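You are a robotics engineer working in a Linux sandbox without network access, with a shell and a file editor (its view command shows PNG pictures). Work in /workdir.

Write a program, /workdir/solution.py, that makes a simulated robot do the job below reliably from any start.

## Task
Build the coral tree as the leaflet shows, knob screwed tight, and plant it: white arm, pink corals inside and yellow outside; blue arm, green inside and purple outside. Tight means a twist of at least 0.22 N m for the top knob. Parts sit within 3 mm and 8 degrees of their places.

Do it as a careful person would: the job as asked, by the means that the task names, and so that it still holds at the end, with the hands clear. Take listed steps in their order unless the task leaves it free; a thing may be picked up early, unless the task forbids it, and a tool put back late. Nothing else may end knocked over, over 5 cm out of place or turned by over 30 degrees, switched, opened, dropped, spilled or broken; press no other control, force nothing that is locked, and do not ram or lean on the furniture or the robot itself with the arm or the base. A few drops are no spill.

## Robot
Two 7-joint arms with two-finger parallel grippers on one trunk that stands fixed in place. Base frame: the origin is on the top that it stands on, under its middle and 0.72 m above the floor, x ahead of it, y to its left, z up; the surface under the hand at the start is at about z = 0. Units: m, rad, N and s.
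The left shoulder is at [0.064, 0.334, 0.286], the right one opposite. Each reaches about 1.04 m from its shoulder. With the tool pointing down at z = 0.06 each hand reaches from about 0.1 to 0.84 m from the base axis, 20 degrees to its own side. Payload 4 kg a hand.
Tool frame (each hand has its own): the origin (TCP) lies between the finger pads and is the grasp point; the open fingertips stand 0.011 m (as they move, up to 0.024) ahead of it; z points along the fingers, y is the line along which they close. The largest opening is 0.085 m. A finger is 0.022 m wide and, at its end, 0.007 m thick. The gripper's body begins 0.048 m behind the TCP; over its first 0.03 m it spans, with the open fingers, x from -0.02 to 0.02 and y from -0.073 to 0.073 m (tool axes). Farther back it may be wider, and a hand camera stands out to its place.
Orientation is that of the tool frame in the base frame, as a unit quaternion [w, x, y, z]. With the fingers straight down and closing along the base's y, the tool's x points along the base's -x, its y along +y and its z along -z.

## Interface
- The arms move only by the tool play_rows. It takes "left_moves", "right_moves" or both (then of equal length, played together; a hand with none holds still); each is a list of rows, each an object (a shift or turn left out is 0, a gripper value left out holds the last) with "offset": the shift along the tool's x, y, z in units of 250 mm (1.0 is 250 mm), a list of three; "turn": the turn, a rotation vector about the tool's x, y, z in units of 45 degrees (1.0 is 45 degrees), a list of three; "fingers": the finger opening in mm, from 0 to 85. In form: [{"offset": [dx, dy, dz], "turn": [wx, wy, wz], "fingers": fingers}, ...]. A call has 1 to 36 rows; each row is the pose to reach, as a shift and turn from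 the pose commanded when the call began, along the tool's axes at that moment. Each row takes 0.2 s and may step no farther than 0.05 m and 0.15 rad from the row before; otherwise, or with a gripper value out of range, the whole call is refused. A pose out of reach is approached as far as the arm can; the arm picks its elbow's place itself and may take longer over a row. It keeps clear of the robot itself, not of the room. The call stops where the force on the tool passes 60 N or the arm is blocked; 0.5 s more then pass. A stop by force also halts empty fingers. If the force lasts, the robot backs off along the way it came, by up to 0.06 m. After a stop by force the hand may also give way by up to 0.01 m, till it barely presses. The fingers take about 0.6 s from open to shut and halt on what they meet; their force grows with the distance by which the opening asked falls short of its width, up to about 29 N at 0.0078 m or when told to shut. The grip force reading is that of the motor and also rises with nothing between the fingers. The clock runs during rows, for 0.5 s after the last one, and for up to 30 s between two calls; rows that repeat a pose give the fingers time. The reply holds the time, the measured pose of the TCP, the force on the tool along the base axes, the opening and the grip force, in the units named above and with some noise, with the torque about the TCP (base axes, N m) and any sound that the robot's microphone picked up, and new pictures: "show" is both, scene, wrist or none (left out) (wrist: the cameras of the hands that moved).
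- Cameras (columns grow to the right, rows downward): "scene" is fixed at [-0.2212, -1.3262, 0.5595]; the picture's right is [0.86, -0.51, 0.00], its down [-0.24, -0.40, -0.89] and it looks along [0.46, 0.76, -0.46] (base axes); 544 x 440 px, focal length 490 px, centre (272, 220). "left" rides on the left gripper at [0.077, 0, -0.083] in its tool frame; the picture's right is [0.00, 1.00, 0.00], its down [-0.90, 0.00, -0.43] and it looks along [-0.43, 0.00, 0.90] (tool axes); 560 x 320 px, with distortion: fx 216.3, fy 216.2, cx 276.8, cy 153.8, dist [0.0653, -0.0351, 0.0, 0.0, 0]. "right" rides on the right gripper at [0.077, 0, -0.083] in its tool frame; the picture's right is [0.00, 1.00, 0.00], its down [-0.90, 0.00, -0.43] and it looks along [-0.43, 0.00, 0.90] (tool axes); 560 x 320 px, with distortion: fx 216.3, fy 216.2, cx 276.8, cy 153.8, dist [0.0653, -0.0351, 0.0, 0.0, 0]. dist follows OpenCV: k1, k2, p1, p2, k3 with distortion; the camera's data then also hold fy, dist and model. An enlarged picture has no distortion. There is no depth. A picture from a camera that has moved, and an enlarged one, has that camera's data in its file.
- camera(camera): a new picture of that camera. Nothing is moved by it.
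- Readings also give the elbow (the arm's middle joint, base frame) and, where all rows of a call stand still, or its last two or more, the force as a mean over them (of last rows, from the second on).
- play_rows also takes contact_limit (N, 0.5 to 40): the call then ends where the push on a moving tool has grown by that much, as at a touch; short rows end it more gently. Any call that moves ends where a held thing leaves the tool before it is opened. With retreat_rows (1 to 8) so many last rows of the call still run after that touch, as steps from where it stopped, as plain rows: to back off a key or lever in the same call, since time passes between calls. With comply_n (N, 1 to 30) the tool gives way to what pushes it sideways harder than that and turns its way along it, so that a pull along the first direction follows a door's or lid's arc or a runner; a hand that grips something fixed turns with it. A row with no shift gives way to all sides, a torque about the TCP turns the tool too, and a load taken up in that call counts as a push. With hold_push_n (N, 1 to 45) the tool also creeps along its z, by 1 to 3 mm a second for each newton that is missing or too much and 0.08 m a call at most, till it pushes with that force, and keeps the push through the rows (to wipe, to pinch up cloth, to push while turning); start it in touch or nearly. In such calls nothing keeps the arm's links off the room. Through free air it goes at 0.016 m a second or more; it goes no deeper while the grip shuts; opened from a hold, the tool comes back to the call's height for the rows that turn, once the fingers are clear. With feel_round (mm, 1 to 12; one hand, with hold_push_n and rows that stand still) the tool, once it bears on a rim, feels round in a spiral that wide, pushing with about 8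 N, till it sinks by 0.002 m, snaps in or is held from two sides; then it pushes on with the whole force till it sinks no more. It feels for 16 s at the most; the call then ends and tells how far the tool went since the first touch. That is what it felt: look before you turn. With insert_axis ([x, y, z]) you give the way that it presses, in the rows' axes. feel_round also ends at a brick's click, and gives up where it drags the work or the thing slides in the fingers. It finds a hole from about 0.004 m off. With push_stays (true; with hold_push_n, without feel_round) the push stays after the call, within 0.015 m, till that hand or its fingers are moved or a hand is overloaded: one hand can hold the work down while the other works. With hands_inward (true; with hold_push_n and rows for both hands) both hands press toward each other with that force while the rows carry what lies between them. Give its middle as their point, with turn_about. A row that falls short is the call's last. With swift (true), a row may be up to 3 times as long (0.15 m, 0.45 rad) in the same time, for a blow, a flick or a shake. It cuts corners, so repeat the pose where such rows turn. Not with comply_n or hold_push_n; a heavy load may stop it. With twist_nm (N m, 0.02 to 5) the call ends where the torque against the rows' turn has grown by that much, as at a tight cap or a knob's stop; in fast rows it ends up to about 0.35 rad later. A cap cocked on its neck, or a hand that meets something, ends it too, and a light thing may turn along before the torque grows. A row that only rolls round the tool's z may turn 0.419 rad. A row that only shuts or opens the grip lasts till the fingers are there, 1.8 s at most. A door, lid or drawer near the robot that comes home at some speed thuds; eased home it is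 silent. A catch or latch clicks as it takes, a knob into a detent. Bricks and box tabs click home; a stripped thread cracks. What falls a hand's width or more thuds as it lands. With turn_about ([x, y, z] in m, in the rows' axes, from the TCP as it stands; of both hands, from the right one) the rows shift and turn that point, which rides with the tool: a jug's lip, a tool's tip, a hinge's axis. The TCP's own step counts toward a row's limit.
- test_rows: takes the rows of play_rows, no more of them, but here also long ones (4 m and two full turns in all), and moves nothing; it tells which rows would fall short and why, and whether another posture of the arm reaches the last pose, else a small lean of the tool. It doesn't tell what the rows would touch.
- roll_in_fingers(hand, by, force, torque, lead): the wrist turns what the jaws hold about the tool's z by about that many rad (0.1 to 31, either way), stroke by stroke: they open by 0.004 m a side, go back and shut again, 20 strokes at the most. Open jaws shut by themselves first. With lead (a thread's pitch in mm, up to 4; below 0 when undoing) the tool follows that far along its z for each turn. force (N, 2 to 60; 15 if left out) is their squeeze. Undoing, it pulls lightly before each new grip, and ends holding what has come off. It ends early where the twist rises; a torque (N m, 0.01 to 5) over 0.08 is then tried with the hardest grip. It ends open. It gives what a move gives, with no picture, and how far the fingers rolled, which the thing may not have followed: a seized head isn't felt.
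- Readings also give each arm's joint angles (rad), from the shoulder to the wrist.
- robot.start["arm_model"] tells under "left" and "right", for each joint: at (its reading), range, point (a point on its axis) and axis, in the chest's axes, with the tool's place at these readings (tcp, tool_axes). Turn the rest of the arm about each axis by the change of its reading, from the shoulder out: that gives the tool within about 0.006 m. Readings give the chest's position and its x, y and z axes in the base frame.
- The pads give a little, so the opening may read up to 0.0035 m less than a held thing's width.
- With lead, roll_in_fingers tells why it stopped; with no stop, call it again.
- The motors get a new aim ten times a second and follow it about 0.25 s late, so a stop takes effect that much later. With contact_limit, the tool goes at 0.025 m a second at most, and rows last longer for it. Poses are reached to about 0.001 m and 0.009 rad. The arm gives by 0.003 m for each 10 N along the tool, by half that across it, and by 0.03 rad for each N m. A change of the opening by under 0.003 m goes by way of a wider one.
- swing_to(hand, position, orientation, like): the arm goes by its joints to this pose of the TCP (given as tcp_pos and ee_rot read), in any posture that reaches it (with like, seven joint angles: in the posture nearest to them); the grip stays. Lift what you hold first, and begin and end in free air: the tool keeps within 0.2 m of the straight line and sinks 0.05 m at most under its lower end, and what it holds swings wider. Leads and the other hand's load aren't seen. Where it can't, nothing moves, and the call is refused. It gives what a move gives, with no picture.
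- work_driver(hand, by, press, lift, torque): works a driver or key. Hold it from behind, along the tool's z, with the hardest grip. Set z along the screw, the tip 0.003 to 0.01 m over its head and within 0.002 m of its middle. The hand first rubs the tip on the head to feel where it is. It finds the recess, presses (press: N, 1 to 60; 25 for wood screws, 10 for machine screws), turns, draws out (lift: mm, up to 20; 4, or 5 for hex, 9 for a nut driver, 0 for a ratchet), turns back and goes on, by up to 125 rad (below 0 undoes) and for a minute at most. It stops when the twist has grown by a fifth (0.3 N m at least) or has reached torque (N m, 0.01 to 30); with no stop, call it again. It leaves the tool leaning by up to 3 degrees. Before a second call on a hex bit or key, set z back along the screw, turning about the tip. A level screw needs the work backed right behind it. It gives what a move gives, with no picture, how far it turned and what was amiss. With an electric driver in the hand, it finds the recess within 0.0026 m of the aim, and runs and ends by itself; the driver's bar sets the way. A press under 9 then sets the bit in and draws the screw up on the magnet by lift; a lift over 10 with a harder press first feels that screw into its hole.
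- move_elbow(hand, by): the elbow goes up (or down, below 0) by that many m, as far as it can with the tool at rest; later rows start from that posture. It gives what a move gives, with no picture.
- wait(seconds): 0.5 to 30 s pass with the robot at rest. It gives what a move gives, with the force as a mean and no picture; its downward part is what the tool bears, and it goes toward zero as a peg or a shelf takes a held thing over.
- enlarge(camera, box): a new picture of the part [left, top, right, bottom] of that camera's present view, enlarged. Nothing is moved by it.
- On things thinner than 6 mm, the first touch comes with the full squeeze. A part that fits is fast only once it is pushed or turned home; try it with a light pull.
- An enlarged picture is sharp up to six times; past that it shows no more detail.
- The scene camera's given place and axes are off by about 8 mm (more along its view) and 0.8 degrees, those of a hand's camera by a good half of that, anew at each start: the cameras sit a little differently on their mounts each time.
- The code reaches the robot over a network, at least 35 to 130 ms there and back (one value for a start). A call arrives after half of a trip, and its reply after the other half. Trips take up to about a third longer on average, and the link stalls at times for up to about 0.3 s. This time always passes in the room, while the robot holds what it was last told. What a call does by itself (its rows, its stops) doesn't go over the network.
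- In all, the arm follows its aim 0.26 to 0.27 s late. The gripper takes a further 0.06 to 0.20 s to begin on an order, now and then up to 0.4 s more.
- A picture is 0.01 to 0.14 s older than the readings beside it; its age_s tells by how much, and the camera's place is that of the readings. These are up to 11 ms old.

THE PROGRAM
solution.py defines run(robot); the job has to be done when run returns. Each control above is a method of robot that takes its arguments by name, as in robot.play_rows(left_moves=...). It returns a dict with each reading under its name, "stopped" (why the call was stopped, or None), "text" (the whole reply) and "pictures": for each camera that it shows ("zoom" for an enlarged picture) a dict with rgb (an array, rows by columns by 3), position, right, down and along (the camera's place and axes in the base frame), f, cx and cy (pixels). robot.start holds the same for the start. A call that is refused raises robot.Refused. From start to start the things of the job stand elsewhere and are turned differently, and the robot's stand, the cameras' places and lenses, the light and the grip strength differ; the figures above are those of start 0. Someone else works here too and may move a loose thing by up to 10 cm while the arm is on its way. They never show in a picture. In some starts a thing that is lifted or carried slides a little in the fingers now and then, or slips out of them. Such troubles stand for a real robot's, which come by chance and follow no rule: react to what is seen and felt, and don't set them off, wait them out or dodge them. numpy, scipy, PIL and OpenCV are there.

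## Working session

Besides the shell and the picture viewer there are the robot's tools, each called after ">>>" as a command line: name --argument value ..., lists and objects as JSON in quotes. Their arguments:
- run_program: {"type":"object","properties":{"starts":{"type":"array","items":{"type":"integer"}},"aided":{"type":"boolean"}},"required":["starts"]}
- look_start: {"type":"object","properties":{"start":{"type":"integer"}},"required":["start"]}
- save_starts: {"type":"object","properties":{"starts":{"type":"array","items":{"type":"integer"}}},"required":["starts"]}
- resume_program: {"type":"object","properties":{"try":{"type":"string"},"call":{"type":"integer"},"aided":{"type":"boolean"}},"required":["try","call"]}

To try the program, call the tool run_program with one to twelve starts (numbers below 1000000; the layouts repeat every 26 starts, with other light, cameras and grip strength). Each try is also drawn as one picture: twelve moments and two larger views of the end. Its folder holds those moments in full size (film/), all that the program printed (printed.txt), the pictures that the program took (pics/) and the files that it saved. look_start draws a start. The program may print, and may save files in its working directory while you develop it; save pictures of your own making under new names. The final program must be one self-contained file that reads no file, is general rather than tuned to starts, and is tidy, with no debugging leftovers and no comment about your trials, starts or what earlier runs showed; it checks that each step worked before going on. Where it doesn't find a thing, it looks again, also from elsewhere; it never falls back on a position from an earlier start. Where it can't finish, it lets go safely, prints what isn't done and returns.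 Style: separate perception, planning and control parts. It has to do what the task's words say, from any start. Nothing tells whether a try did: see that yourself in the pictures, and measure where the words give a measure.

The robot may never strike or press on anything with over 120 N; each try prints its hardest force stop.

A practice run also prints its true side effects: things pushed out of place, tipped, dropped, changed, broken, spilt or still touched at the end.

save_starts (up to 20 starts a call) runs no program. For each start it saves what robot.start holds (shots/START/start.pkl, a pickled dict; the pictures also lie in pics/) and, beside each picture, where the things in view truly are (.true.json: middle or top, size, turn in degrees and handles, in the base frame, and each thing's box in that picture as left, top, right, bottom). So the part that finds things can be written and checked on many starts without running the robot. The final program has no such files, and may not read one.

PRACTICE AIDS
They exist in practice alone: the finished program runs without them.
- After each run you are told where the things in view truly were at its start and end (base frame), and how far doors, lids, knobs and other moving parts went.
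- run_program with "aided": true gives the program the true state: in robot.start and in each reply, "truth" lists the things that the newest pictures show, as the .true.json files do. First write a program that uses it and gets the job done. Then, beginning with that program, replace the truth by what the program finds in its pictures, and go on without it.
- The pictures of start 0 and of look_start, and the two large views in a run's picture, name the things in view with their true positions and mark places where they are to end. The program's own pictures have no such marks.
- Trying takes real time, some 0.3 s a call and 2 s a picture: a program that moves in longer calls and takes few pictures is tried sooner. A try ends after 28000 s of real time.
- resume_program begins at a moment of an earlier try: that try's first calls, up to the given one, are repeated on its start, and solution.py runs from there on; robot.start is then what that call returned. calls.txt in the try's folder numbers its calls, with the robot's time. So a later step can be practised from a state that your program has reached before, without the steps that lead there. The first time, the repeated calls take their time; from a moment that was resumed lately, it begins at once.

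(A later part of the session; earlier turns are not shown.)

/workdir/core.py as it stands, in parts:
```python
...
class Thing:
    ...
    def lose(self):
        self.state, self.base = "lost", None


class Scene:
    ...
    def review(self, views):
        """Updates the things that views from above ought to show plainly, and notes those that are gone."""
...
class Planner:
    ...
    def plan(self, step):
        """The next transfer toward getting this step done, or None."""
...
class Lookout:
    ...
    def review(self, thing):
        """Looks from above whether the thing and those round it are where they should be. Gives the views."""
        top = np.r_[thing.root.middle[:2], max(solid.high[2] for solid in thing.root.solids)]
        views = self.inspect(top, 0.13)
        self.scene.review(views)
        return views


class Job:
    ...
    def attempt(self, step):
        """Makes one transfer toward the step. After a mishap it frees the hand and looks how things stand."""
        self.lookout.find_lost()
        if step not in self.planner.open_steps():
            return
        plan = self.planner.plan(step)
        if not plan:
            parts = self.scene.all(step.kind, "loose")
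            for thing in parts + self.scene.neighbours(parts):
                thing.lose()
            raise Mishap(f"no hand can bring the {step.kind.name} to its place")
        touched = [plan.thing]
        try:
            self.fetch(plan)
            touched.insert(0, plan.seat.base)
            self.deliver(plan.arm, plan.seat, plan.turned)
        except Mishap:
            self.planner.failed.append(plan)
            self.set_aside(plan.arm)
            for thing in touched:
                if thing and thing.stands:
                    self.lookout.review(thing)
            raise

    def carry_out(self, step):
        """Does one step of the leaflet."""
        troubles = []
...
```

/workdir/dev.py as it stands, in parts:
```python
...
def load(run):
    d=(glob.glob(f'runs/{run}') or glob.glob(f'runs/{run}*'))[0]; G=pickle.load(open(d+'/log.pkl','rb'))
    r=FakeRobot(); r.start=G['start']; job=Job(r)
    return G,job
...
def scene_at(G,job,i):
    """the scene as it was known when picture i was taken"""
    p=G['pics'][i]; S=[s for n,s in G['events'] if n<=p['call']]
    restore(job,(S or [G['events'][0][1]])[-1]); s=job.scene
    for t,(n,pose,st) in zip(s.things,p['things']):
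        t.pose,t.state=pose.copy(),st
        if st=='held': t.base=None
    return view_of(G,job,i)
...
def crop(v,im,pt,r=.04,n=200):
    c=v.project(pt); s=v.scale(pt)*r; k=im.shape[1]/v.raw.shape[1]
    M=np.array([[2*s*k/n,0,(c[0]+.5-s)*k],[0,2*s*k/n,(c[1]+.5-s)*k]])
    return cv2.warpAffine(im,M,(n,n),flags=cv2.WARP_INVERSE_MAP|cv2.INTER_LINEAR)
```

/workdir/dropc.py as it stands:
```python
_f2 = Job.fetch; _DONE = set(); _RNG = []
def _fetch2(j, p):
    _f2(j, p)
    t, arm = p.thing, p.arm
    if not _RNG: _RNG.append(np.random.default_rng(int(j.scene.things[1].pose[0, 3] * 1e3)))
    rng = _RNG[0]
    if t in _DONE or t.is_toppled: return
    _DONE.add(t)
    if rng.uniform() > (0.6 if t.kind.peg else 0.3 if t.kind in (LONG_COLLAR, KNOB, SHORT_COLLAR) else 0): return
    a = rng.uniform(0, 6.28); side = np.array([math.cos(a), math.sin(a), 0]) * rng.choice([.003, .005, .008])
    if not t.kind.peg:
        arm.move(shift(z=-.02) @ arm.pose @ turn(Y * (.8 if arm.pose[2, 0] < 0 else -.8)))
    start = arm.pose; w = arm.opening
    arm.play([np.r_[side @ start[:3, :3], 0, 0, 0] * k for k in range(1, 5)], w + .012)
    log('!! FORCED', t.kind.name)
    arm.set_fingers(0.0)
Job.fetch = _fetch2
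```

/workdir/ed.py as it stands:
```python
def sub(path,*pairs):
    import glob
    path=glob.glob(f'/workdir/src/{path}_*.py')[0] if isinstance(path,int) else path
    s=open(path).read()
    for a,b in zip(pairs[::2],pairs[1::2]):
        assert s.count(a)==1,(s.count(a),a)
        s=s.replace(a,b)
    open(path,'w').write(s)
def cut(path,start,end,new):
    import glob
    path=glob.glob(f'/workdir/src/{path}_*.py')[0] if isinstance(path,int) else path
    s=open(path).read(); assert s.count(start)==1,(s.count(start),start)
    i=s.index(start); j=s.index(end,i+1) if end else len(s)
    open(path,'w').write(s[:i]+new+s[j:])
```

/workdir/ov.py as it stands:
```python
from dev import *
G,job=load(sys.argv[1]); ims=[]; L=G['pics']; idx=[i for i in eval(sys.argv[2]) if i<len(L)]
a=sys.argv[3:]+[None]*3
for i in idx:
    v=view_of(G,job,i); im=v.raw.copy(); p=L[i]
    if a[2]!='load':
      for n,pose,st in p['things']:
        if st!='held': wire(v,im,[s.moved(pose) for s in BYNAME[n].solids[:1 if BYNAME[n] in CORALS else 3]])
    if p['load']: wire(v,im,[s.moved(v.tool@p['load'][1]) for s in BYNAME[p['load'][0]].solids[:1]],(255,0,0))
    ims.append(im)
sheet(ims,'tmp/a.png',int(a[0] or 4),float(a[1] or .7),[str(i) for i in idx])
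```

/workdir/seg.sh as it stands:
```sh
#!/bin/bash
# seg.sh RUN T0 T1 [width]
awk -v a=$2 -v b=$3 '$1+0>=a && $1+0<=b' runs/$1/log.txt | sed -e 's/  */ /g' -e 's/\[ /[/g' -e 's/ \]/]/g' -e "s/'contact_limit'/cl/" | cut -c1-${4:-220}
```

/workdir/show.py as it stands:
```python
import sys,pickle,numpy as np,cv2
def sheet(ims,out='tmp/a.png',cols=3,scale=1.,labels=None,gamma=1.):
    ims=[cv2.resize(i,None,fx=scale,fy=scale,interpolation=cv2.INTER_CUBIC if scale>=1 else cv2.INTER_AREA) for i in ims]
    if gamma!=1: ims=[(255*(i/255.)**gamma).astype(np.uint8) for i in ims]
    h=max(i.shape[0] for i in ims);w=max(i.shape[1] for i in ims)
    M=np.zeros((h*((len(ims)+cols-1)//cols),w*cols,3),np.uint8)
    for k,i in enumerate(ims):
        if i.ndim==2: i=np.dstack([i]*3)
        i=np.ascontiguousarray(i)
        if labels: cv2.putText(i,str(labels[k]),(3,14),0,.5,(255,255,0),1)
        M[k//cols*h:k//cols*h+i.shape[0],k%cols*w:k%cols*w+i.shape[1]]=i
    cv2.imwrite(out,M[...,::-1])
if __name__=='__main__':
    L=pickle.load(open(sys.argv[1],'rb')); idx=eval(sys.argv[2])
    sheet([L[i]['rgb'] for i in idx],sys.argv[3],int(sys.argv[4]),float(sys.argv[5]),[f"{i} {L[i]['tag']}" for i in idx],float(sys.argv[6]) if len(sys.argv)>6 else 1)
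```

```bash
cd /workdir && grep -E "FETCH|candidates|LOST|!!|heard" runs/036_start17/log.txt | sed -e 's/  */ /g' | cut -c1-200 | head -40
```

```text
1264.9 FETCH number tag right tilt -90 off -0 gap 11 cost 4.48 (pick 0.25) from [ 144.8 -678. 24.1] yaw 6.8 lean 89.1 to [ 142.8 -752.5 27.4] yaw 45.0 lean 89.1
1300.9 !! fetch Mishap('the number tag is not where it was')
1323.0 FETCH number tag right tilt -62 off 0 gap 11 cost 7.77 (pick 1.09) from [ 144.8 -678. 24.1] yaw 6.8 lean 89.1 to [ 142.8 -752.5 27.4] yaw 45.0 lean 89.1
1363.6 !! fetch Mishap('the number tag is not where it was')
1389.2 FETCH number tag right tilt -62 off 0 gap 11 cost 10.38 (pick 3.59) from [ 144.8 -678. 24.1] yaw 6.8 lean 89.1 to [ 142.8 -752.5 27.4] yaw 45.0 lean 89.1
1426.6 !! fetch Mishap('the number tag is not where it was')
1452.3 FETCH number tag right tilt -44 off 1 gap 11 cost 11.53 (pick 3.58) from [ 144.8 -678. 24.1] yaw 6.8 lean 89.1 to [ 142.8 -752.5 27.4] yaw 45.0 lean 89.1
1489.8 !! fetch Mishap('the number tag is not where it was')
1515.5 FETCH number tag right tilt -75 off 0 gap 11 cost 12.06 (pick 5.77) from [ 144.8 -678. 24.1] yaw 6.8 lean 89.1 to [ 142.8 -752.5 27.4] yaw 45.0 lean 89.1
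1552.3 !! fetch Mishap('the number tag is not where it was')
1574.6 !! build Mishap('the number tag is not where it was')
```

```bash
cd /workdir && grep -E "FETCH|seen|LOST|!!|pic" runs/036_start17/log.txt | sed -e 's/  */ /g' | cut -c1-150 | head -24; python ov.py 036_start17 "[0,1,2]" 3 .8
```

```text
1264.9 FETCH number tag right tilt -90 off -0 gap 11 cost 4.48 (pick 0.25) from [ 144.8 -678. 24.1] yaw 6.8 lean 89.1 to [ 142.8 -752.5 27.4] yaw 45.0
1300.9 pic 0 _fetch3/_fetch/fetch bias [ 0.26 0.39 0.59 -0.79 0.71 1.4 ]
1300.9 seen number tag sight1 q 0.00 sight 1.00 col 0.00 d [-1.43 1.74 0. ] tool [-1.9 1.2 0.22] rot [ 0.15 -1.44 9.26]
1300.9 !! fetch Mishap('the number tag is not where it was')
1307.9 pic 1 eview/inspect/glance/look_at bias [ 0.3 0.35 0.24 -1.02 0.97 0.71]
1323.0 pic 2 eview/inspect/glance/look_at bias [-0.04 0.22 0.49 -0.78 1.01 0.67]
1323.0 seen top knob sight2 q 0.97 sight 0.86 col 1.00 d [ 7.96 -2.52 0. ] tool [-5.07 -6.18 -2.42] rot [ 0. -0. 0.]
1323.0 FETCH number tag right tilt -62 off 0 gap 11 cost 7.77 (pick 1.09) from [ 144.8 -678. 24.1] yaw 6.8 lean 89.1 to [ 142.8 -752.5 27.4] yaw 45.0 
1363.6 pic 3 _fetch3/_fetch/fetch bias [ 0.05 0.07 0.37 0.65 1.38 -0.3 ]
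1363.6 seen number tag sight1 q 0.00 sight 1.00 col 0.00 d [-1.69 -1.07 0. ] tool [ 1.18 1.52 -0.55] rot [-2.13 0.01 -4.5 ]
1363.6 !! fetch Mishap('the number tag is not where it was')
1374.3 pic 4 eview/inspect/glance/look_at bias [-0.03 0.1 0.44 0.82 1.53 -0.19]
1389.2 pic 5 eview/inspect/glance/look_at bias [ 0.33 0.72 0.07 0.23 0.83 -0.45]
1389.2 seen top knob sight2 q 0.97 sight 0.87 col 1.00 d [0.03 0.1 0. ] tool [ 0.09 -0.02 0.04] rot [ 0. 0. -0.]
1389.2 FETCH number tag right tilt -62 off 0 gap 11 cost 10.38 (pick 3.59) from [ 144.8 -678. 24.1] yaw 6.8 lean 89.1 to [ 142.8 -752.5 27.4] yaw 45.0
1426.6 pic 6 _fetch3/_fetch/fetch bias [ 0.25 0.32 0.32 -1.35 1. -0.2 ]
1426.6 seen number tag sight1 q 0.00 sight 1.00 col 0.00 d [-1.76 -1.09 0. ] tool [ 1.21 1.58 -0.56] rot [-2.66 0.03 -5.71]
1426.6 !! fetch Mishap('the number tag is not where it was')
1437.4 pic 7 eview/inspect/glance/look_at bias [-0.18 -0.1 0.08 0.3 2.48 0.71]
1452.3 pic 8 eview/inspect/glance/look_at bias [ 0.39 0.46 0.11 -1.09 1.59 1.47]
1452.3 seen top knob sight2 q 0.97 sight 0.86 col 1.00 d [0.01 0.04 0. ] tool [ 0.04 -0.02 0.02] rot [0. 0. 0.]
1452.3 FETCH number tag right tilt -44 off 1 gap 11 cost 11.53 (pick 3.58) from [ 144.8 -678. 24.1] yaw 6.8 lean 89.1 to [ 142.8 -752.5 27.4] yaw 45.0
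1489.8 pic 9 _fetch3/_fetch/fetch bias [0.4 0.24 0.35 0.1 1.54 1.48]
1489.8 seen number tag sight1 q 0.00 sight 1.00 col 0.00 d [-0.48 0.03 0. ] tool [ 0.03 0.48 -0.03] rot [-6.79 0.01 -6.74]
```

View /workdir/tmp/a.png

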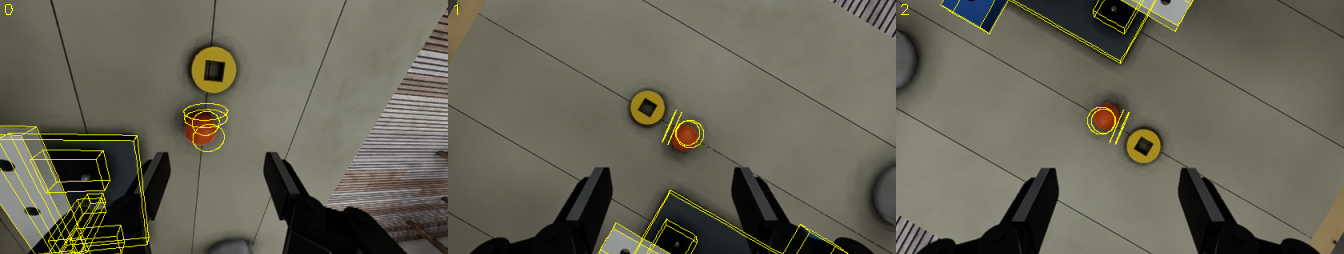

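```bash
cd /workdir && python - <<'E'
from ed import *
sub(7,'''                    self.lookout.review(thing)
            raise
''','''                    self.lookout.review(thing)
            if plan.thing.is_toppled:
                plan.thing.lose()
            raise
''')
E
python build.py logx.py dropc.py
```

```text
(no output)
```

>>> run_program --starts '[2,6,13]' --aided true

```text
start 2: the program ran to its end; ended at 2712 s after 1097 calls; force stops 0; side effects: none; picture: runs/037_start2/film.png
truly, at the start (base frame, m): ballast weight middle [0.181, -0.317, 0.008], turned -104.0 degrees; ballast weight middle [0.386, -0.352, 0.008], turned -96.0 degrees; long collar middle [0.098, -0.664, 0.025], turned -80.0 degrees; white arm middle [0.278, -0.884, 0.006], turned -2.0 degrees; long collar middle [0.199, -0.687, 0.025], turned -88.0 degrees; blue arm middle [0.338, -0.795, 0.006], turned 2.0 degrees; short collar middle [0.309, -0.731, 0.013], turned -124.0 degrees; number tag middle [0.391, -0.729, 0.004], turned -86.0 degrees; pink coral middle [0.21, -0.2, 0.033], turned -99.0 degrees; pink coral middle [0.326, -0.162, 0.033], turned -49.0 degrees; yellow coral middle [0.379, -0.171, 0.041], turned -99.0 degrees; yellow coral middle [0.263, -0.209, 0.041], turned -49.0 degrees; green coral middle [0.219, -0.144, 0.029], turned -99.0 degrees; green coral middle [0.316, -0.217, 0.029], turned -49.0 degrees; purple coral middle [0.272, -0.154, 0.037], turned -99.0 degrees; purple coral middle [0.37, -0.226, 0.037], turned -49.0 degrees
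truly, at the end (base frame, m): ballast weight middle [0.292, -0.449, 0.02], turned 89.0 degrees; ballast weight middle [0.29, -0.593, 0.02], turned -91.0 degrees; long collar middle [0.291, -0.52, 0.099], turned -91.0 degrees; white arm middle [0.291, -0.521, 0.068], turned 89.0 degrees; long collar middle [0.291, -0.52, 0.037], turned 179.0 degrees; blue arm middle [0.291, -0.52, 0.13], turned -1.0 degrees; short collar middle [0.291, -0.52, 0.148], turned -91.0 degrees; number tag middle [0.291, -0.521, 0.165], turned -91.0 degrees; pink coral middle [0.292, -0.441, 0.083], turned -142.0 degrees; pink coral middle [0.289, -0.6, 0.083], turned -134.0 degrees; yellow coral middle [0.286, -0.383, 0.014], turned -87.0 degrees; yellow coral middle [0.289, -0.651, 0.091], turned 152.0 degrees; green coral middle [0.263, -0.084, 0.014], turned 119.0 degrees; green coral middle [0.351, -0.521, 0.141], turned 13.0 degrees; purple coral middle [0.401, -0.521, 0.148], turned 179.0 degrees; purple coral middle [0.18, -0.52, 0.148], turned -106.0 degrees
Trying again, as the ballast weight has slipped out of the fingers.
Trying again, as the ballast weight has slipped out of the fingers.
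Trying again, as the number tag has slipped out of the fingers.
Trying again, as the top knob is not where it was.
Trying again, as the pink coral has slipped out of the fingers.
Trying again, as the yellow coral has slipped out of the fingers.
Trying again, as the yellow coral has slipped out of the fingers.
Trying again, as the green coral has slipped out of the fingers.
Trying again, as the green coral has slipped out of the fingers.
Trying again, as the purple coral has slipped out of the fingers.
Giving up, as the yellow coral did not reach its place in many attempts.
Not done: yellow coral, green coral.
sim 2712 s, real 3191 s, 1095 calls, 180 pictures

start 6: the program ran to its end; ended at 497 s after 238 calls; force stops 0; side effects: none; picture: runs/037_start6/film.png
truly, at the start (base frame, m): ballast weight middle [0.113, 0.022, 0.008], turned -71.0 degrees; ballast weight middle [0.415, 0.075, 0.008], turned -112.0 degrees; long collar middle [0.136, -0.28, 0.025], turned -111.0 degrees; white arm middle [0.37, -0.48, 0.006], turned 0.0 degrees; long collar middle [0.249, -0.326, 0.025], turned -63.0 degrees; blue arm middle [0.285, -0.409, 0.006], turned 4.0 degrees; short collar middle [0.378, -0.267, 0.013], turned -107.0 degrees; number tag middle [0.36, -0.328, 0.004], turned -91.0 degrees; pink coral middle [0.19, 0.201, 0.033], turned -102.0 degrees; pink coral middle [0.307, 0.233, 0.033], turned -52.0 degrees; yellow coral middle [0.36, 0.221, 0.041], turned -102.0 degrees; yellow coral middle [0.242, 0.189, 0.041], turned -52.0 degrees; green coral middle [0.201, 0.255, 0.029], turned -102.0 degrees; green coral middle [0.295, 0.178, 0.029], turned -52.0 degrees; purple coral middle [0.254, 0.244, 0.037], turned -102.0 degrees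; purple coral middle [0.348, 0.166, 0.037], turned -52.0 degrees
truly, at the end (base frame, m): ballast weight middle [0.292, -0.048, 0.02], turned 91.0 degrees; ballast weight middle [0.293, -0.191, 0.02], turned -90.0 degrees; long collar middle [0.292, -0.119, 0.037], turned 0.0 degrees; white arm middle [0.291, -0.119, 0.068], turned 91.0 degrees; long collar middle [0.291, -0.12, 0.099], turned 0.0 degrees; blue arm middle [0.292, -0.119, 0.13], turned 0.0 degrees; short collar middle [0.304, -0.251, 0.015], turned -103.0 degrees; number tag middle [0.36, -0.328, 0.004], turned -91.0 degrees; pink coral middle [0.19, 0.201, 0.033], turned -102.0 degrees; pink coral middle [0.307, 0.233, 0.033], turned -52.0 degrees; yellow coral middle [0.36, 0.221, 0.041], turned -102.0 degrees; yellow coral middle [0.242, 0.189, 0.041], turned -52.0 degrees; green coral middle [0.201, 0.255, 0.029], turned -102.0 degrees; green coral middle [0.295, 0.178, 0.029], turned -52.0 degrees; purple coral middle [0.254, 0.244, 0.037], turned -102.0 degrees; purple coral middle [0.348, 0.166, 0.037], turned -52.0 degrees
Trying again, as the short collar has slipped out of the fingers.
Trying again, as the short collar is not to be found.
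Trying again, as the short collar is not to be found.
Trying again, as the short collar is not to be found.
Trying again, as the short collar is not to be found.
Giving up, as the short collar is not to be found.
Not done: short collar, number tag, top knob, pink coral, pink coral, yellow coral, yellow coral, green coral, green coral, purple coral, purple coral, tightening the knob.
sim 497 s, real 558 s, 237 calls, 40 pictures

start 13: the program ran to its end; ended at 2114 s after 862 calls; force stops 0; side effects: none; picture: runs/037_start13/film.png
truly, at the start (base frame, m): ballast weight middle [0.164, -0.316, 0.008], turned -68.0 degrees; ballast weight middle [0.397, -0.326, 0.008], turned -84.0 degrees; white arm middle [0.233, -0.905, 0.006], turned 11.0 degrees; long collar middle [0.12, -0.686, 0.025], turned -122.0 degrees; blue arm middle [0.346, -0.805, 0.006], turned -2.0 degrees; short collar middle [0.266, -0.74, 0.013], turned -102.0 degrees; number tag middle [0.409, -0.691, 0.004], turned -103.0 degrees; pink coral middle [0.094, -0.223, 0.033], turned -72.0 degrees; pink coral middle [0.18, -0.137, 0.033], turned -22.0 degrees; yellow coral middle [0.231, -0.121, 0.041], turned -72.0 degrees; yellow coral middle [0.145, -0.207, 0.041], turned -22.0 degrees; green coral middle [0.197, -0.19, 0.029], turned -22.0 degrees; purple coral middle [0.128, -0.154, 0.037], turned -72.0 degrees; purple coral middle [0.248, -0.174, 0.037], turned -22.0 degrees; top knob middle [0.295, -0.311, 0.018], turned -110.0 degrees; leaflet middle [0.562, -0.509, 0.133], turned -92.0 degrees
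truly, at the end (base frame, m): ballast weight middle [0.291, -0.449, 0.02], turned -90.0 degrees; ballast weight middle [0.291, -0.593, 0.02], turned -90.0 degrees; long collar middle [0.29, -0.521, 0.099], turned 0.0 degrees; white arm middle [0.29, -0.521, 0.068], turned 89.0 degrees; long collar middle [0.291, -0.521, 0.037], turned 0.0 degrees; blue arm middle [0.291, -0.521, 0.13], turned 0.0 degrees; short collar middle [0.291, -0.521, 0.148], turned -91.0 degrees; number tag middle [0.291, -0.521, 0.165], turned -90.0 degrees; pink coral middle [0.289, -0.601, 0.083], turned -129.0 degrees; pink coral middle [0.291, -0.441, 0.083], turned 27.0 degrees; yellow coral middle [0.289, -0.651, 0.091], turned 89.0 degrees; yellow coral middle [0.291, -0.391, 0.091], turned -46.0 degrees; green coral middle [0.231, -0.52, 0.141], turned 105.0 degrees; green coral middle [0.35, -0.522, 0.141], turned -120.0 degrees; purple coral middle [0.4, -0.522, 0.148], turned -136.0 degrees; purple coral middle [0.18, -0.521, 0.148], turned -176.0 degrees
Trying again, as the short collar has slipped out of the fingers.
Trying again, as the pink coral has slipped out of the fingers.
Trying again, as the yellow coral has slipped out of the fingers.
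Trying again, as the pink coral has slipped out of the fingers.
Trying again, as there is no clear way for the arm.
Trying again, as the green coral has slipped out of the fingers.
Trying again, as the green coral has slipped out of the fingers.
Trying again, as the purple coral has slipped out of the fingers.
The coral tree is built, tight and planted.
sim 2114 s, real 2597 s, 859 calls, 122 pictures
```

```bash
cd /workdir && sed -n '/FORCED/,$p' runs/037_start6/log.txt | sed -e 's/  */ /g' | cut -c1-200 | head -40; python ov.py 037_start6 "[38,39]" 2 1
```

```text
 494.8 !! FORCED short collar
 496.1 LOST short collar
 497.2 play 1 #237 r [ 381.8 -279.1 88.8] yaw -16.6 lean 134.3 err [ 0.2 -0.2 -0.3] F [ 0.1 0.7 -0.7] M [-0.02 0.01 0. ] op 42.0 q [-0.07 0.91 -0.07 1.53 -0.15 1.48 -0.21] 
 497.2 DROP #237 r [ 381.8 -279.1 88.8] yaw -16.6 lean 134.3 err [ 0.2 -0.2 -0.3] F [ 0.1 0.7 -0.7] M [-0.02 0.01 0. ] op 42.0 q [-0.07 0.91 -0.07 1.53 -0.15 1.48 -0.21] None
 497.2 !! play Mishap('the short collar has slipped out of the fingers')
 497.2 LOST short collar
 497.2 candidates short collar 0.0s []
 497.2 candidates short collar 0.0s []
 497.2 candidates short collar 0.0s []
 497.2 candidates short collar 0.0s []
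 497.2 candidates short collar 0.0s []
 497.2 candidates short collar 0.0s []
 497.2 candidates short collar 0.0s []
 497.2 candidates short collar 0.0s []
 497.2 candidates short collar 0.0s []
 497.2 candidates short collar 0.0s []
 497.2 candidates short collar 0.0s []
 497.2 candidates short collar 0.0s []
 497.2 candidates short collar 0.0s []
 497.2 candidates short collar 0.0s []
 497.2 candidates short collar 0.0s []
 497.2 candidates short collar 0.0s []
 497.2 candidates short collar 0.0s []
 497.2 candidates short collar 0.0s []
 497.2 candidates short collar 0.0s []
 497.2 candidates short collar 0.0s []
 497.2 candidates short collar 0.0s []
 497.2 candidates short collar 0.0s []
 497.2 candidates short collar 0.0s []
 497.2 candidates short collar 0.0s []
 497.2 candidates short collar 0.0s []
 497.2 candidates short collar 0.0s []
 497.2 candidates short collar 0.0s []
 497.2 candidates short collar 0.0s []
 497.2 candidates short collar 0.0s []
 497.2 candidates short collar 0.0s []
 497.2 candidates short collar 0.0s []
 497.2 candidates short collar 0.0s []
 497.2 candidates short collar 0.0s []
 497.2 candidates short collar 0.0s []
```

```bash
cd /workdir && sed -n '/FETCH yellow/,$p' runs/037_start2/log.txt | grep -E "FETCH|LOST|!!|DROP|candidates" | grep -v "\[\]" | sed -e 's/  */ /g' | cut -c1-190 | head -70
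```

```text
1319.7 FETCH yellow coral right tilt -0 off 0 gap 11 cost 0.38 (pick 0.00) from [ 379.3 -171.1 24. ] yaw 170.7 lean 0.0 to [ 289.1 -650.7 74. ] yaw 179.1 lean 0.0
1336.0 !! FORCED yellow coral
1337.2 LOST yellow coral
1338.5 DROP #557 r [ 376.4 -160.2 129.2] yaw -99.3 lean 179.9 err [-0.8 -0.9 -0.4] F [ 0.3 -0.3 0. ] M [ 0. -0.01 -0.02] op 40.0 q [ 0.52 0.38 0.04 2.06 -0.03 0.71 -2.19] None
1338.5 !! play Mishap('the yellow coral has slipped out of the fingers')
1343.4 candidates yellow coral 1.7s [(1.01, '[ 368.7 -226.2 40.4] yaw -149.2 l')]
1367.3 candidates yellow coral 4.1s [(0.59, '[ 394.4 -202.2 42. ] yaw 0.0')]
1367.3 FETCH yellow coral right tilt -12 off 3 gap 11 cost 0.55 (pick 0.01) from [ 394.4 -202.2 42. ] yaw 0.0 lean 0.0 to [ 289.1 -650.7 74. ] yaw -105.9 lean 0.0
1389.8 LOST yellow coral
1391.6 DROP #579 r [ 396.6 -199. 93.1] yaw 30.0 lean 168.0 err [-0.3 1.8 3.8] F [ 0.4 -0.2 0.5] M [-0.02 -0.01 0. ] op 39.7 q [0.39 0.57 0. 1.89 0.03 0.89 0.12] None
1391.6 !! play Mishap('the yellow coral has slipped out of the fingers')
1391.6 !! fetch Mishap('the yellow coral has slipped out of the fingers')
1397.1 candidates yellow coral 3.9s [(0.95, '[ 526.4 -189.4 14.1] yaw 88.5 '), (0.59, '[194.4 -1.1 18. ] yaw 0.0'), (0.59, '[305.7 -3.6 18. ] yaw 0.0'), (0.51, '[189.6 19.8 13. ] yaw 101.3 '
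1425.7 candidates yellow coral 3.6s [(0.84, '[ 526.1 -187.8 14.9] yaw 88.7 '), (0.59, '[ 519. -211.8 18. ] yaw 0.0')]
1425.7 FETCH yellow coral right tilt -12 off -0 gap 11 cost 1.41 (pick 0.70) from [ 263.6 -208.8 24. ] yaw 170.7 lean 0.0 to [ 289.1 -650.7 74. ] yaw 14.1 lean 0.0
1466.8 FETCH yellow coral right tilt 34 off -11 gap 11 cost 11.95 (pick 0.50) from [ 526.1 -187.8 14.9] yaw 88.7 lean 99.8 to [ 363.5 -783. 15.5] yaw 45.0 lean 99.8
1533.8 LOST yellow coral
1538.8 candidates yellow coral 1.7s [(0.99, '[ 359.2 -782. 14.1] yaw 48.6 ')]
1561.8 candidates yellow coral 5.1s [(0.81, '[ 359.9 -780.9 15. ] yaw 46.9 l')]
1561.8 FETCH yellow coral right tilt -72 off -13 gap 11 cost 9.49 (pick 0.00) from [ 359.9 -780.9 15. ] yaw 46.9 lean 101.0 to [ 363.4 -783. 15.7] yaw 45.0 lean 101.0
1603.0 LOST yellow coral
1608.9 candidates yellow coral 2.3s [(0.94, '[ 360.4 -782.5 14.1] yaw 50.4 '), (0.61, '[ 141.3 -1248.5 11.7] yaw 6.2 ')]
1632.7 candidates yellow coral 5.9s [(0.81, '[ 360.9 -781.3 14.9] yaw 48.3 l')]
1632.7 FETCH yellow coral right tilt 44 off -14 gap 11 cost 9.77 (pick 0.00) from [ 360.9 -781.3 14.9] yaw 48.3 lean 100.9 to [ 363.5 -783. 15.7] yaw 45.0 lean 100.9
1675.0 LOST yellow coral
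1680.7 candidates yellow coral 1.5s [(0.98, '[ 363.2 -795.4 14.1] yaw 31.9 ')]
1703.3 candidates yellow coral 5.7s [(0.84, '[ 364.1 -794.5 14.9] yaw 34.6 l')]
1703.3 FETCH yellow coral right tilt -71 off -13 gap 11 cost 9.39 (pick 0.00) from [ 364.1 -794.5 14.9] yaw 34.6 lean 100.5 to [ 364.3 -804.1 15.6] yaw 30.0 lean 100.5
1744.8 LOST yellow coral
1750.1 candidates yellow coral 2.0s [(0.99, '[ 359.8 -801.1 14.1] yaw 37.9 '), (0.68, '[ 141.4 -1264.8 12.8] yaw 4.9 ')]
1773.3 candidates yellow coral 6.0s [(0.81, '[ 360.7 -800.5 14.8] yaw 36.4 ')]
1773.3 FETCH yellow coral right tilt 60 off -13 gap 11 cost 9.67 (pick 0.00) from [ 360.7 -800.5 14.8] yaw 36.4 lean 99.2 to [ 364.3 -804.1 15.5] yaw 30.0 lean 99.2
1815.9 LOST yellow coral
1821.9 candidates yellow coral 1.6s [(0.94, '[ 363.2 -813.9 14. ] yaw 28.6 ')]
1844.5 candidates yellow coral 6.1s [(0.8, '[ 364. -813. 13.1] yaw -153.7 ')]
1844.5 FETCH yellow coral right tilt -22 off -4 gap 11 cost 1.25 (pick 0.14) from [ 364. -813. 13.1] yaw -153.7 lean 79.1 to [ 293. -391. 74.] yaw -135.9 lean 0.0
1921.9 LOST yellow coral
1921.9 LOST yellow coral
1927.7 candidates yellow coral 1.7s [(0.59, '[ 306.6 -379.8 18. ] yaw 0.0')]
1937.3 candidates yellow coral 3.4s [(0.78, '[268.7 -21.2 16.3] yaw -164.1 l'), (0.59, '[ 313.7 -376.2 18. ] yaw 0.0'), (0.59, '[409.2 -64.5 18. ] yaw 0.0')]
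1968.4 candidates yellow coral 1.5s [(0.42, '[290.6 5.6 18. ] yaw 0.0')]
1982.1 candidates yellow coral 0.8s [(0.59, '[ 312.7 -381.5 18. ] yaw 0.0')]
1990.8 candidates yellow coral 1.4s [(0.42, '[179. 48.2 18. ] yaw 0.0')]
2021.4 candidates yellow coral 2.5s [(0.59, '[ 305.7 -379. 18. ] yaw 0.0'), (0.55, '[295.5 19.4 12.8] yaw -69.6 ')]
2053.8 candidates yellow coral 3.7s [(0.94, '[ 269.6 -385.5 14.2] yaw -172.4 ')]
2071.1 candidates yellow coral 4.1s [(0.79, '[ 269.9 -384.8 14.5] yaw -167.7 ')]
2071.1 FETCH green coral right tilt -0 off -0 gap 11 cost 0.71 (pick 0.17) from [ 316.9 -217.6 24. ] yaw 170.7 lean 0.0 to [ 231.4 -519.6 136. ] yaw 179.7 lean 0.0
2121.4 !! FORCED green coral
2122.7 LOST green coral
2124.0 DROP #870 r [ 314.1 -198.5 129.3] yaw -9.5 lean 179.9 err [ 0.4 -0.7 -0.2] F [ 0. 0.3 -0.5] M [-0.02 0.03 0.02] op 39.9 q [ 0.43 0.25 -0.05 2.27 0.02 0.63 -0.67] None
2124.0 !! play Mishap('the green coral has slipped out of the fingers')
2134.5 candidates green coral 1.5s [(0.95, '[ 313. -312.8 13.9] yaw 128.5 ')]
2164.0 candidates green coral 6.4s [(0.83, '[ 313.5 -313.6 14.4] yaw -50.8 ')]
2164.0 FETCH green coral right tilt -0 off 0 gap 11 cost 1.21 (pick 0.72) from [ 219.4 -144.8 24. ] yaw 170.7 lean 0.0 to [ 231.4 -519.6 136. ] yaw -0.3 lean 0.0
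2211.5 !! FORCED green coral
2212.7 LOST green coral
2214.0 DROP #898 r [ 215.9 -164.4 129.2] yaw 170.5 lean 179.7 err [-2.1 0.4 -0.4] F [-0.5 0. -0.2] M [ 0.03 -0.02 -0.01] op 39.9 q [ 0.76 0.14 -0.05 2.43 0. 0.57 2.16] None
2214.0 !! play Mishap('the green coral has slipped out of the fingers')
2219.3 candidates green coral 1.7s [(1.07, '[268.7 -80.9 15.1] yaw 29.8 l')]
2241.2 candidates green coral 5.4s [(0.81, '[266.7 -81.9 14. ] yaw 29.7 ')]
2241.2 FETCH green coral left tilt 62 off -15 gap 11 cost 7.63 (pick 1.58) from [ 313.5 -313.6 14.4] yaw -50.8 lean 94.3 to [ 351.4 -520.2 136. ] yaw -105.3 lean 0.0
2301.1 !! refused: it found no way there; nothing moved
2301.1 swing #924 l [ 299.2 -295.2 107.7] yaw 128.1 lean 147.9 err [ 0.5 -0.2 0.4] F [-0.1 0.4 0.4] M [-0.03 0. -0.01] op 28.0 q [1.38 0.76 0.14 1.58 0.4 0.3 2.38] !! REFUSED [ 1. 1.06 0. 0.
2353.7 LOST yellow coral
2368.6 candidates yellow coral 2.2s [(0.59, '[ 312.4 -378.6 18. ] yaw 0.0'), (0.59, '[302.9 -6.1 18. ] yaw 0.0'), (0.42, '[305.1 43.8 18. ] yaw 0.0')]
2407.6 candidates yellow coral 0.7s [(0.95, '[ 263.5 -370.6 11.6] yaw -45.0 ')]
2444.8 candidates yellow coral 1.5s [(0.98, '[ 289.6 -404.7 14. ] yaw -108.7 ')]
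2461.1 candidates yellow coral 4.0s [(0.97, '[ 269.7 -385.2 14.3] yaw -172.3 '), (0.55, '[266.4 39.7 15.2] yaw -168.2 l')]
2548.9 candidates yellow coral 2.6s [(0.89, '[ 268.2 -385. 15.1] yaw -179.4 l'), (0.42, '[528.4 394. 18. ] yaw 0.0')]
2559.8 candidates yellow coral 12.3s [(0.67, '[641.3 332.2 14. ] yaw -20.1 '), (0.42, '[518.5 352.1 18. ] yaw 0.0'), (0.42, '[575.1 386. 18. ] yaw 0.0')]
```

```bash
cd /workdir && bash seg.sh 037_start2 1815 1925 170 | grep -v "swing\|  play [0-9]*  #" | head -60; sed -n '/^def coral/,/^STAND/p' src/2_kit.py; cat dev.py
```

```text
1815.9 play 4 #761 r [356.6 -816.1 106.5] yaw -179.7 lean 179.9 err [-0.4 -1.2 0.1] F [-0.2 -0.2 0.7] M [0. 0. 0.02] op 40.1 q [-1.04 0.8 -0.03 1.32 0.03 1.02 -2.13] 
1815.9 LOST yellow coral
1815.9 candidates yellow coral 0.0s []
1817.9 play 6 #762 r [358.9 -816.5 265.7] yaw -179.7 lean 179.9 err [2.3 -0.4 -0.8] F [-0.1 -0.1 0.1] M [0.02 0. -0.02] op 40.1 q [-1.04 0.66 -0.03 1.04 0.02 1.43 -2.13] 
1821.9 pic 119 hunt/sweep/glance/look_at bias [0.24 -0.57 0.2 -0.17 -1.43 1.29]
1821.9 candidates yellow coral 1.6s [(0.94, '[363.2 -813.9 14.] yaw 28.6 ')]
1827.4 play 4 #767 r [388.4 -799.1 180.1] yaw -150.0 lean 154.9 err [-0.5 -0.3 -1.9] F [-0.1 -0.1 0.1] M [-0.02 0.01 0.02] op 40.1 q [-0.7 0.81 0.07 1.13 0.38 1.34 -1.97]
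1828.6 pic 120 hunt/inspect/glance/look_at bias [0.4 -0.55 0.49 1.8 -1.21 1.59]
1830.2 play 3 #770 r [389.1 -799.1 260.4] yaw -150.1 lean 155.1 err [0.6 -0.1 -0.5] F [-0.1 0.1 -0.4] M [0. 0.01 -0.02] op 40.1 q [-0.72 0.75 0.06 0.99 0.38 1.54 -1.9] 
1843.3 play 4 #772 r [329.3 -834.4 182.7] yaw 30.0 lean 155.1 err [0.7 -0.8 0.7] F [-0.1 -0.2 -0.1] M [-0.01 -0.01 0.] op 40.1 q [-1.33 0.79 -0.04 1.17 -0.4 1.31 1.95] 
1844.5 pic 121 hunt/inspect/glance/look_at bias [-0.08 -0.42 0.49 1.67 -2.42 1.75]
1844.5 candidates yellow coral 6.1s [(0.8, '[364. -813. 13.1] yaw -153.7 ')]
1844.5 FETCH yellow coral right tilt -22 off -4 gap 11 cost 1.25 (pick 0.14) from [364. -813. 13.1] yaw -153.7 lean 79.1 to [293. -391. 74.] yaw -135.9 lean 0.0
1851.8 play 1 #775 r [328.8 -834.3 183.1] yaw 30.0 lean 155.1 err [0.7 -0.9 1.1] F [0.5 0. 0.9] M [0.01 0. 0.03] op 50.5 q [-1.32 0.79 -0.04 1.17 -0.4 1.31 1.95] 
1855.2 pic 122 _fetch2/_fetch/fetch bias [-0.43 -0.55 -0.02 -0.17 -2.17 1.39]
1855.2 lacks yellow coral False (array([[0. , 0. , 0.59, 0.]]), array([0.92]))
1856.4 play 2 #779 r [340.6 -824.5 102.3] yaw 26.6 lean 122.8 err [0.4 0.5 -0.4] F [0.6 0.1 0.2] M [-0.02 0. -0.02] op 50.5 q [-1.5 1.1 -0.01 1.19 -0.9 1.45 2.36] 
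1860.5 play 17 {cl: 5} #780 r [340.1 -824.7 23.4] yaw 26.6 lean 122.8 err [-0.1 0.3 0.7] F [-0.5 -0.2 0.3] M [0.01 0.01 -0.03] op 50.5 q [-1.5 1.24 -0.02 1.15 -0.9 1.38 2
1862.3 play 1 #781 r [339.8 -824.8 23.5] yaw 26.6 lean 122.8 err [-0.4 0.2 0.8] F [0.6 0.9 0.6] M [0.02 0.02 0.] op 27.2 q [-1.5 1.24 -0.02 1.15 -0.9 1.38 2.44] 
1863.8 play 4 #782 r [339.1 -825.7 42.9] yaw 26.6 lean 122.8 err [-1.1 -0.7 0.2] F [-0.5 0.1 0.5] M [0.04 0.04 0.01] op 27.2 q [-1.51 1.21 -0.02 1.16 -0.89 1.39 2.42] 
1865.0 play 3 #783 r [338.7 -825.1 102.7] yaw 26.8 lean 122.8 err [-1.5 -0.1 0.] F [1. 1.2 -0.2] M [0. 0.02 0.03] op 27.2 q [-1.5 1.1 -0. 1.19 -0.9 1.45 2.36] 
1873.7 play 5 #785 r [296.6 -387.5 164.] yaw 44.4 lean 158.1 err [-0.2 -0.1 1.6] F [-0.2 0.3 0.1] M [-0.02 0. 0.03] op 27.2 q [0.07 0.28 0.01 2.15 0.28 1.03 0.52] 
1874.9 pic 123 attempt/deliver/check_aim bias [-0.01 -0.53 0.23 1.19 -2.2 0.05]
1874.9 seen hole update_by_hole q 1.00 sight 1.00 col 0.00 d [-0.14 0.94 0.] tool [0.52 -0.77 -0.21] rot [-0.18 -0. -0.45]
1876.1 play 2 #788 r [297. -387.8 163.1] yaw 44.3 lean 158.2 err [0.4 -1.4 0.8] F [-0.1 -0.6 0.1] M [0.01 0.02 0.01] op 27.2 q [0.07 0.28 0.01 2.15 0.28 1.02 0.52] 
1878.2 play 7 {cl: 8} #789 r [297. -385.5 132.1] yaw 44.3 lean 158.2 err [0.4 0.9 -0.2] F [-0.2 -0.2 -0.2] M [0.04 0. 0.02] op 27.2 q [0.08 0.36 0.01 2.2 0.3 0.92 0.48] 
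1879.8 play 4 {cl: 8} #790 r [297. -385.9 119.8] yaw 44.3 lean 158.2 err [0.4 0.5 0.] F [-0.1 -0.9 1.1] M [-0.05 0. -0.02] op 27.2 q [0.08 0.39 0.01 2.21 0.31 0.87 0.46] 
1897.1 text: ['the right tool went since the first touch: [-0.0024, -0.0021, -0.0102]']
1899.2 play 2 {'hold_push_n': 8, 'feel_round': 4, 'insert_axis': [np.float64(0.37593305891013645), np.float64(0.0006788541509168834), np.float64(0.9266465847815348)]} #79
1900.7 play 1 #793 r [294.9 -387.4 109.3] yaw 44.2 lean 158.3 err [0.1 0. 0.1] F [0.6 0.1 -1.1] M [-0.04 0. 0.01] op 38.7 q [0.09 0.41 0.02 2.24 0.33 0.82 0.44] 
1901.9 play 3 #794 r [292.1 -387.3 127.1] yaw 44.4 lean 158.2 err [-2.7 0.1 -2.1] F [0.1 -0.1 0.4] M [-0.03 0. 0.01] op 39.5 q [0.07 0.36 0.01 2.22 0.31 0.89 0.47] 
1903.4 play 4 #795 r [293.4 -386.8 187.3] yaw 44.4 lean 158.2 err [-1.4 0.6 -1.9] F [0.3 0.2 0.2] M [0. 0.01 -0.01] op 38.7 q [0.07 0.23 -0.01 2.13 0.27 1.1 0.54] 
1909.7 pic 124 eview/inspect/glance/look_at bias [0.08 -0.08 0.36 -0.95 -0.8 0.84]
1921.9 pic 125 eview/inspect/glance/look_at bias [0.41 -0.56 0.35 1.85 -1.68 1.53]
1921.9 seen stand sight2 q 0.95 sight 0.59 col 0.88 d [0.47 0.07 0.] tool [0.15 -0.44 0.07] rot [-0.04 -0. 0.09]
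1921.9 lacks yellow coral True (array([[0., 0., 0., 0.]]), array([0.66]))
1921.9 LOST yellow coral
1921.9 lacks pink coral False (array([[0.7, 0. , 0. , 0.]]), array([1.7]))
1921.9 lacks yellow coral False (array([[0. , 0. , 0.45, 0.]]), array([1.33]))
1921.9 lacks pink coral False (array([[0.78, 0. , 0. , 0.]]), array([1.7]))
1921.9 reviewed [('stand', '[291.4 -519.9 0.] yaw 89.4'), ('blue arm', '[291.4 -519.9 124.] yaw -0.3'), ('white arm', '[291.4 -519.9 62.] yaw 89.0'), ('tray', '[294.8 -18
1921.9 LOST yellow coral
1921.9 candidates yellow coral 0.0s []
def coral(colour, height):
    """A coloured crown on a grey disc, which is its body, with a peg."""
    disc = Contour(np.vstack([ring(0.0137, 0.0), ring(0.0137, 0.010)]), "white slate")
    peg = Contour(np.vstack([ring(0.0048, 0.0), ring(0.0048, -0.015), ring(0.0035, -0.018)]), "white slate")
    return Kind(colour + " coral", (0.028, 0.028, 0.010), colour, [disc, peg], 0, True,
                [cylinder(0.027, 0.010, height), cylinder(0.010, -0.018, 0)], peg=0.018)


def top_of(kind, pose):
    return apply(pose, kind.corners)[:, 2].max()


def rests(kind):
    """The poses in which the kind can lie on a level face: upright, and for a stocky one on its side."""
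    is_stocky = kind.size[2] > 0.8 * kind.size[0]
    return [np.eye(4)] + [shift(z=kind.size[0] / 2) @ turn(Y * np.pi / 2)] * is_stocky


def leanings(kind):
    """Some of the poses in which the kind can lean on another thing or stand on its edge."""
    axes = (X, Y) if kind.fits == 2 else ring(1, 0, corners=12)[:3] if kind.is_round and kind.fits else (X,)
    for axis, by in itertools.product(axes, (5, 15, 35, 60, 90)):
        pose = turn(axis * by * DEGREE)
        body = kind.solids[0].moved(pose)
        if body.high[2] - body.low[2] < 0.19:
            yield shift(z=-body.low[2]) @ pose


PLATE_TOP, POST_TOP, STUD_TOP, PIN_TOP = 0.012, 0.168, 0.185, 0.033
PINS = [(x, y) for x in (-0.072, 0.072) for y in (-0.016, 0.016)]
TRAY_HOLES = [shift(x, y, 0.024) for x in (-0.081, -0.027, 0.027, 0.081) for y in (-0.028, 0.028)]

STAND = Kind("stand", (0.22, 0.13, PLATE_TOP), "slate",
import pickle,time,json,glob,sys
from core import *
from show import sheet
np.set_printoptions(precision=2,suppress=True,linewidth=200)
NOM=frame((.077,0,-.083),Rotation.from_matrix(np.array([[0,1,0],[-.9023,0,-.4311],[-.4311,0,.9023]]).T).as_matrix())
def mkview(p,cam):
    tool=camera_place(p)@inverse(NOM); f,k,b=hand_shape(p['opening'])
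    return View(p,cam,tool,[s.moved(tool) for s in f+k])
def draw(view,items,scale=1):
    im=cv2.resize(view.raw,None,fx=scale,fy=scale,interpolation=cv2.INTER_CUBIC)
    for name,s in items:
        for e in s.edges:
            if e.view is not view or not len(e.points): continue
            uv=view.project(apply(s.pose,e.points))
            for u,w in zip(uv,e.strength*(abs(e.misses(s.pose))<1.5)):
                u=np.round((u+.5)*scale-.5).astype(int)
                if 0<=u[1]<im.shape[0] and 0<=u[0]<im.shape[1]: im[u[1],u[0]]=(0,255,0) if w>.5 else (255,0,0)
            cv2.putText(im,'%s%.2f'%(name,s.quality),tuple((uv.mean(0)*scale).astype(int)+(8,-8)),0,.4,(255,0,255),1)
    return im
KINDS=[STAND,TRAY,WEIGHT,SHORT_COLLAR,LONG_COLLAR,WHITE_ARM,BLUE_ARM,TAG,KNOB]
def lean(pose): return math.acos(np.clip(pose[2, 2], -1, 1))
class FakeRobot:
    class Refused(Exception): pass
def load(run):
    d=(glob.glob(f'runs/{run}') or glob.glob(f'runs/{run}*'))[0]; G=pickle.load(open(d+'/log.pkl','rb'))
    r=FakeRobot(); r.start=G['start']; job=Job(r)
    return G,job
def view_of(G,job,i,own_calibration=True):
    p=G['pics'][i]; arm=[a for a in job.arms if a.side==p['hand']][0]
    if own_calibration: arm.camera.error=p['error']
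    arm.camera.gains=next((q['gains'] for q in G['pics'][i:] if q['hand']==p['hand'] and q['gains'] is not None),None)
    tool=camera_place(p)@inverse(CAMERA_MOUNT); f,k,b=hand_shape(p['opening'])
    v=View(p,arm.camera,tool,[s.moved(tool) for s in f+k]+arm.kinematics.links(p['joints'])[:3]); v.number=i
    return v
def P(T): return "%s yaw %.1f lean %.1f" % (np.round(T[:3, 3] * 1e3, 1), math.degrees(math.atan2(T[1, 0], T[0, 0])), math.degrees(lean(T)))
BYNAME={k.name:k for k in KIT}
def wire(view,im,solids,col=(255,255,0),scale=1):
    for s in solids:
        c=s.corners(); n=len(c)//2
        for a,b in [(i,(i+1)%n) for i in range(n)]+[(n+i,n+(i+1)%n) for i in range(n)]+[(i,i+n) for i in range(n)]*(n==4):
            pts=np.linspace(c[a],c[b],20); pts=pts[(pts-view.eye)@view.pose[:3,2]>.02]
            if len(pts)>1: cv2.polylines(im,[((view.project(pts)+.5)*scale-.5).round().astype(np.int32)],False,col,1)
    return im
def truths(G):
    T={}
    for p in [G['start']]+G['pics']:
        t=p.get('truth') or []
        for x in (t['things'] if isinstance(t,dict) else t): T[(x['name'],tuple(x['centre']))]=x
    return list(T.values())
def err(thing,T):
    n={'stand':'tree foot'}.get(thing.kind.name,thing.kind.name)
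    c=[t for t in T if n in t['name']]
    if not c: return '?'
    t=min(c,key=lambda t:np.linalg.norm(t['centre'][:2]-thing.pose[:2,3]))
    return '%.1f,%.1f,%.0f'%(*((thing.pose[:2,3]-t['centre'][:2])*1e3),(math.degrees(math.atan2(thing.pose[1,0],thing.pose[0,0]))-t['yaw']+45)%90-45)
def snap(j):
    s = j.scene
    return dict(things=[(t.kind.name, t.pose.copy(), s.things.index(t.base) if t.base else None, t.state) for t in s.things], span=s.span,
                leaflet=[(x.pose, x.size) for x in s.leaflet], unknown=[(x.pose, x.size) for x in s.unknown])
def restore(job,S):
    s=job.scene; s.things=[Thing(BYNAME[n],p.copy(),None,st) for n,p,b,st in S['things']]
    for t,(n,p,b,st) in zip(s.things,S['things']): t.base=None if b is None else s.things[b]
    for t in s.things:
        if t.kind.peg and abs(t.pose[2,3]-.022)<1e-4: t.pose[2,3]=.024
    s.span=S['span']; s.leaflet=[Solid(*x) for x in S['leaflet']]; s.unknown=[Solid(*x) for x in S['unknown']]
def scene_at(G,job,i):
    """the scene as it was known when picture i was taken"""
    p=G['pics'][i]; S=[s for n,s in G['events'] if n<=p['call']]
    restore(job,(S or [G['events'][0][1]])[-1]); s=job.scene
    for t,(n,pose,st) in zip(s.things,p['things']):
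        t.pose,t.state=pose.copy(),st
        if st=='held': t.base=None
    return view_of(G,job,i)
def tr(p):
    t=p.get('truth') or []
    return t['things'] if isinstance(t,dict) else t
def RUNS(*pats): return [r[5:] for r in sorted(sum([glob.glob('runs/'+p+'*') for p in pats or ('018','02')],[])) if glob.glob(r+'/log.pkl')]
def hovers(kinds,*pats):
    """(run,i,job,view,thing,true pose,is_close) for the pictures taken in fetch"""
    for run in RUNS(*pats):
        G,job=load(run)
        for i,p in enumerate(G['pics']):
            if p['tag'].endswith('/fetch'):
                T=camera_place(p)@inverse(CAMERA_MOUNT)
                n=min((x for x in p['things'] if x[2]=='loose' and x[0] not in('stand','tray')),key=lambda x:np.linalg.norm((x[1]-T)[:2,3]))
                if BYNAME[n[0]] not in kinds: continue
                v=scene_at(G,job,i); t=min(job.scene.all(BYNAME[n[0]]),key=lambda t:distance(t.pose,n[1]))
                c=[x for x in tr(p) if x['name']==n[0] and np.linalg.norm(x['centre'][:2]-t.pose[:2,3])<.02]
                yield run,i,job,v,t,(on_table(*c[0]['centre'][:2],math.radians(c[0]['yaw']),t.pose[2,3]) if c else None),T[2,3]-t.pose[2,3]<.07
def crop(v,im,pt,r=.04,n=200):
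    c=v.project(pt); s=v.scale(pt)*r; k=im.shape[1]/v.raw.shape[1]
    M=np.array([[2*s*k/n,0,(c[0]+.5-s)*k],[0,2*s*k/n,(c[1]+.5-s)*k]])
    return cv2.warpAffine(im,M,(n,n),flags=cv2.WARP_INVERSE_MAP|cv2.INTER_LINEAR)
```

```bash
cd /workdir && cat > t62.py <<'E'
from dev import *
G,job=load('037_start2'); ims=[]
for i,pt in ((108,(.364,-.782,.014)),(117,(.364,-.80,.014)),(120,(.364,-.813,.014)),(121,(.364,-.813,.014)),(122,(.364,-.813,.014)),(123,(.293,-.391,.13))):
    v=scene_at(G,job,i); im=v.raw.copy()
    ims.append(crop(v,im,np.array(pt),.06,330))
sheet(ims,'tmp/a.png',3,1,list('abcdef'))
E
python t62.py
```

```text
(no output)
```

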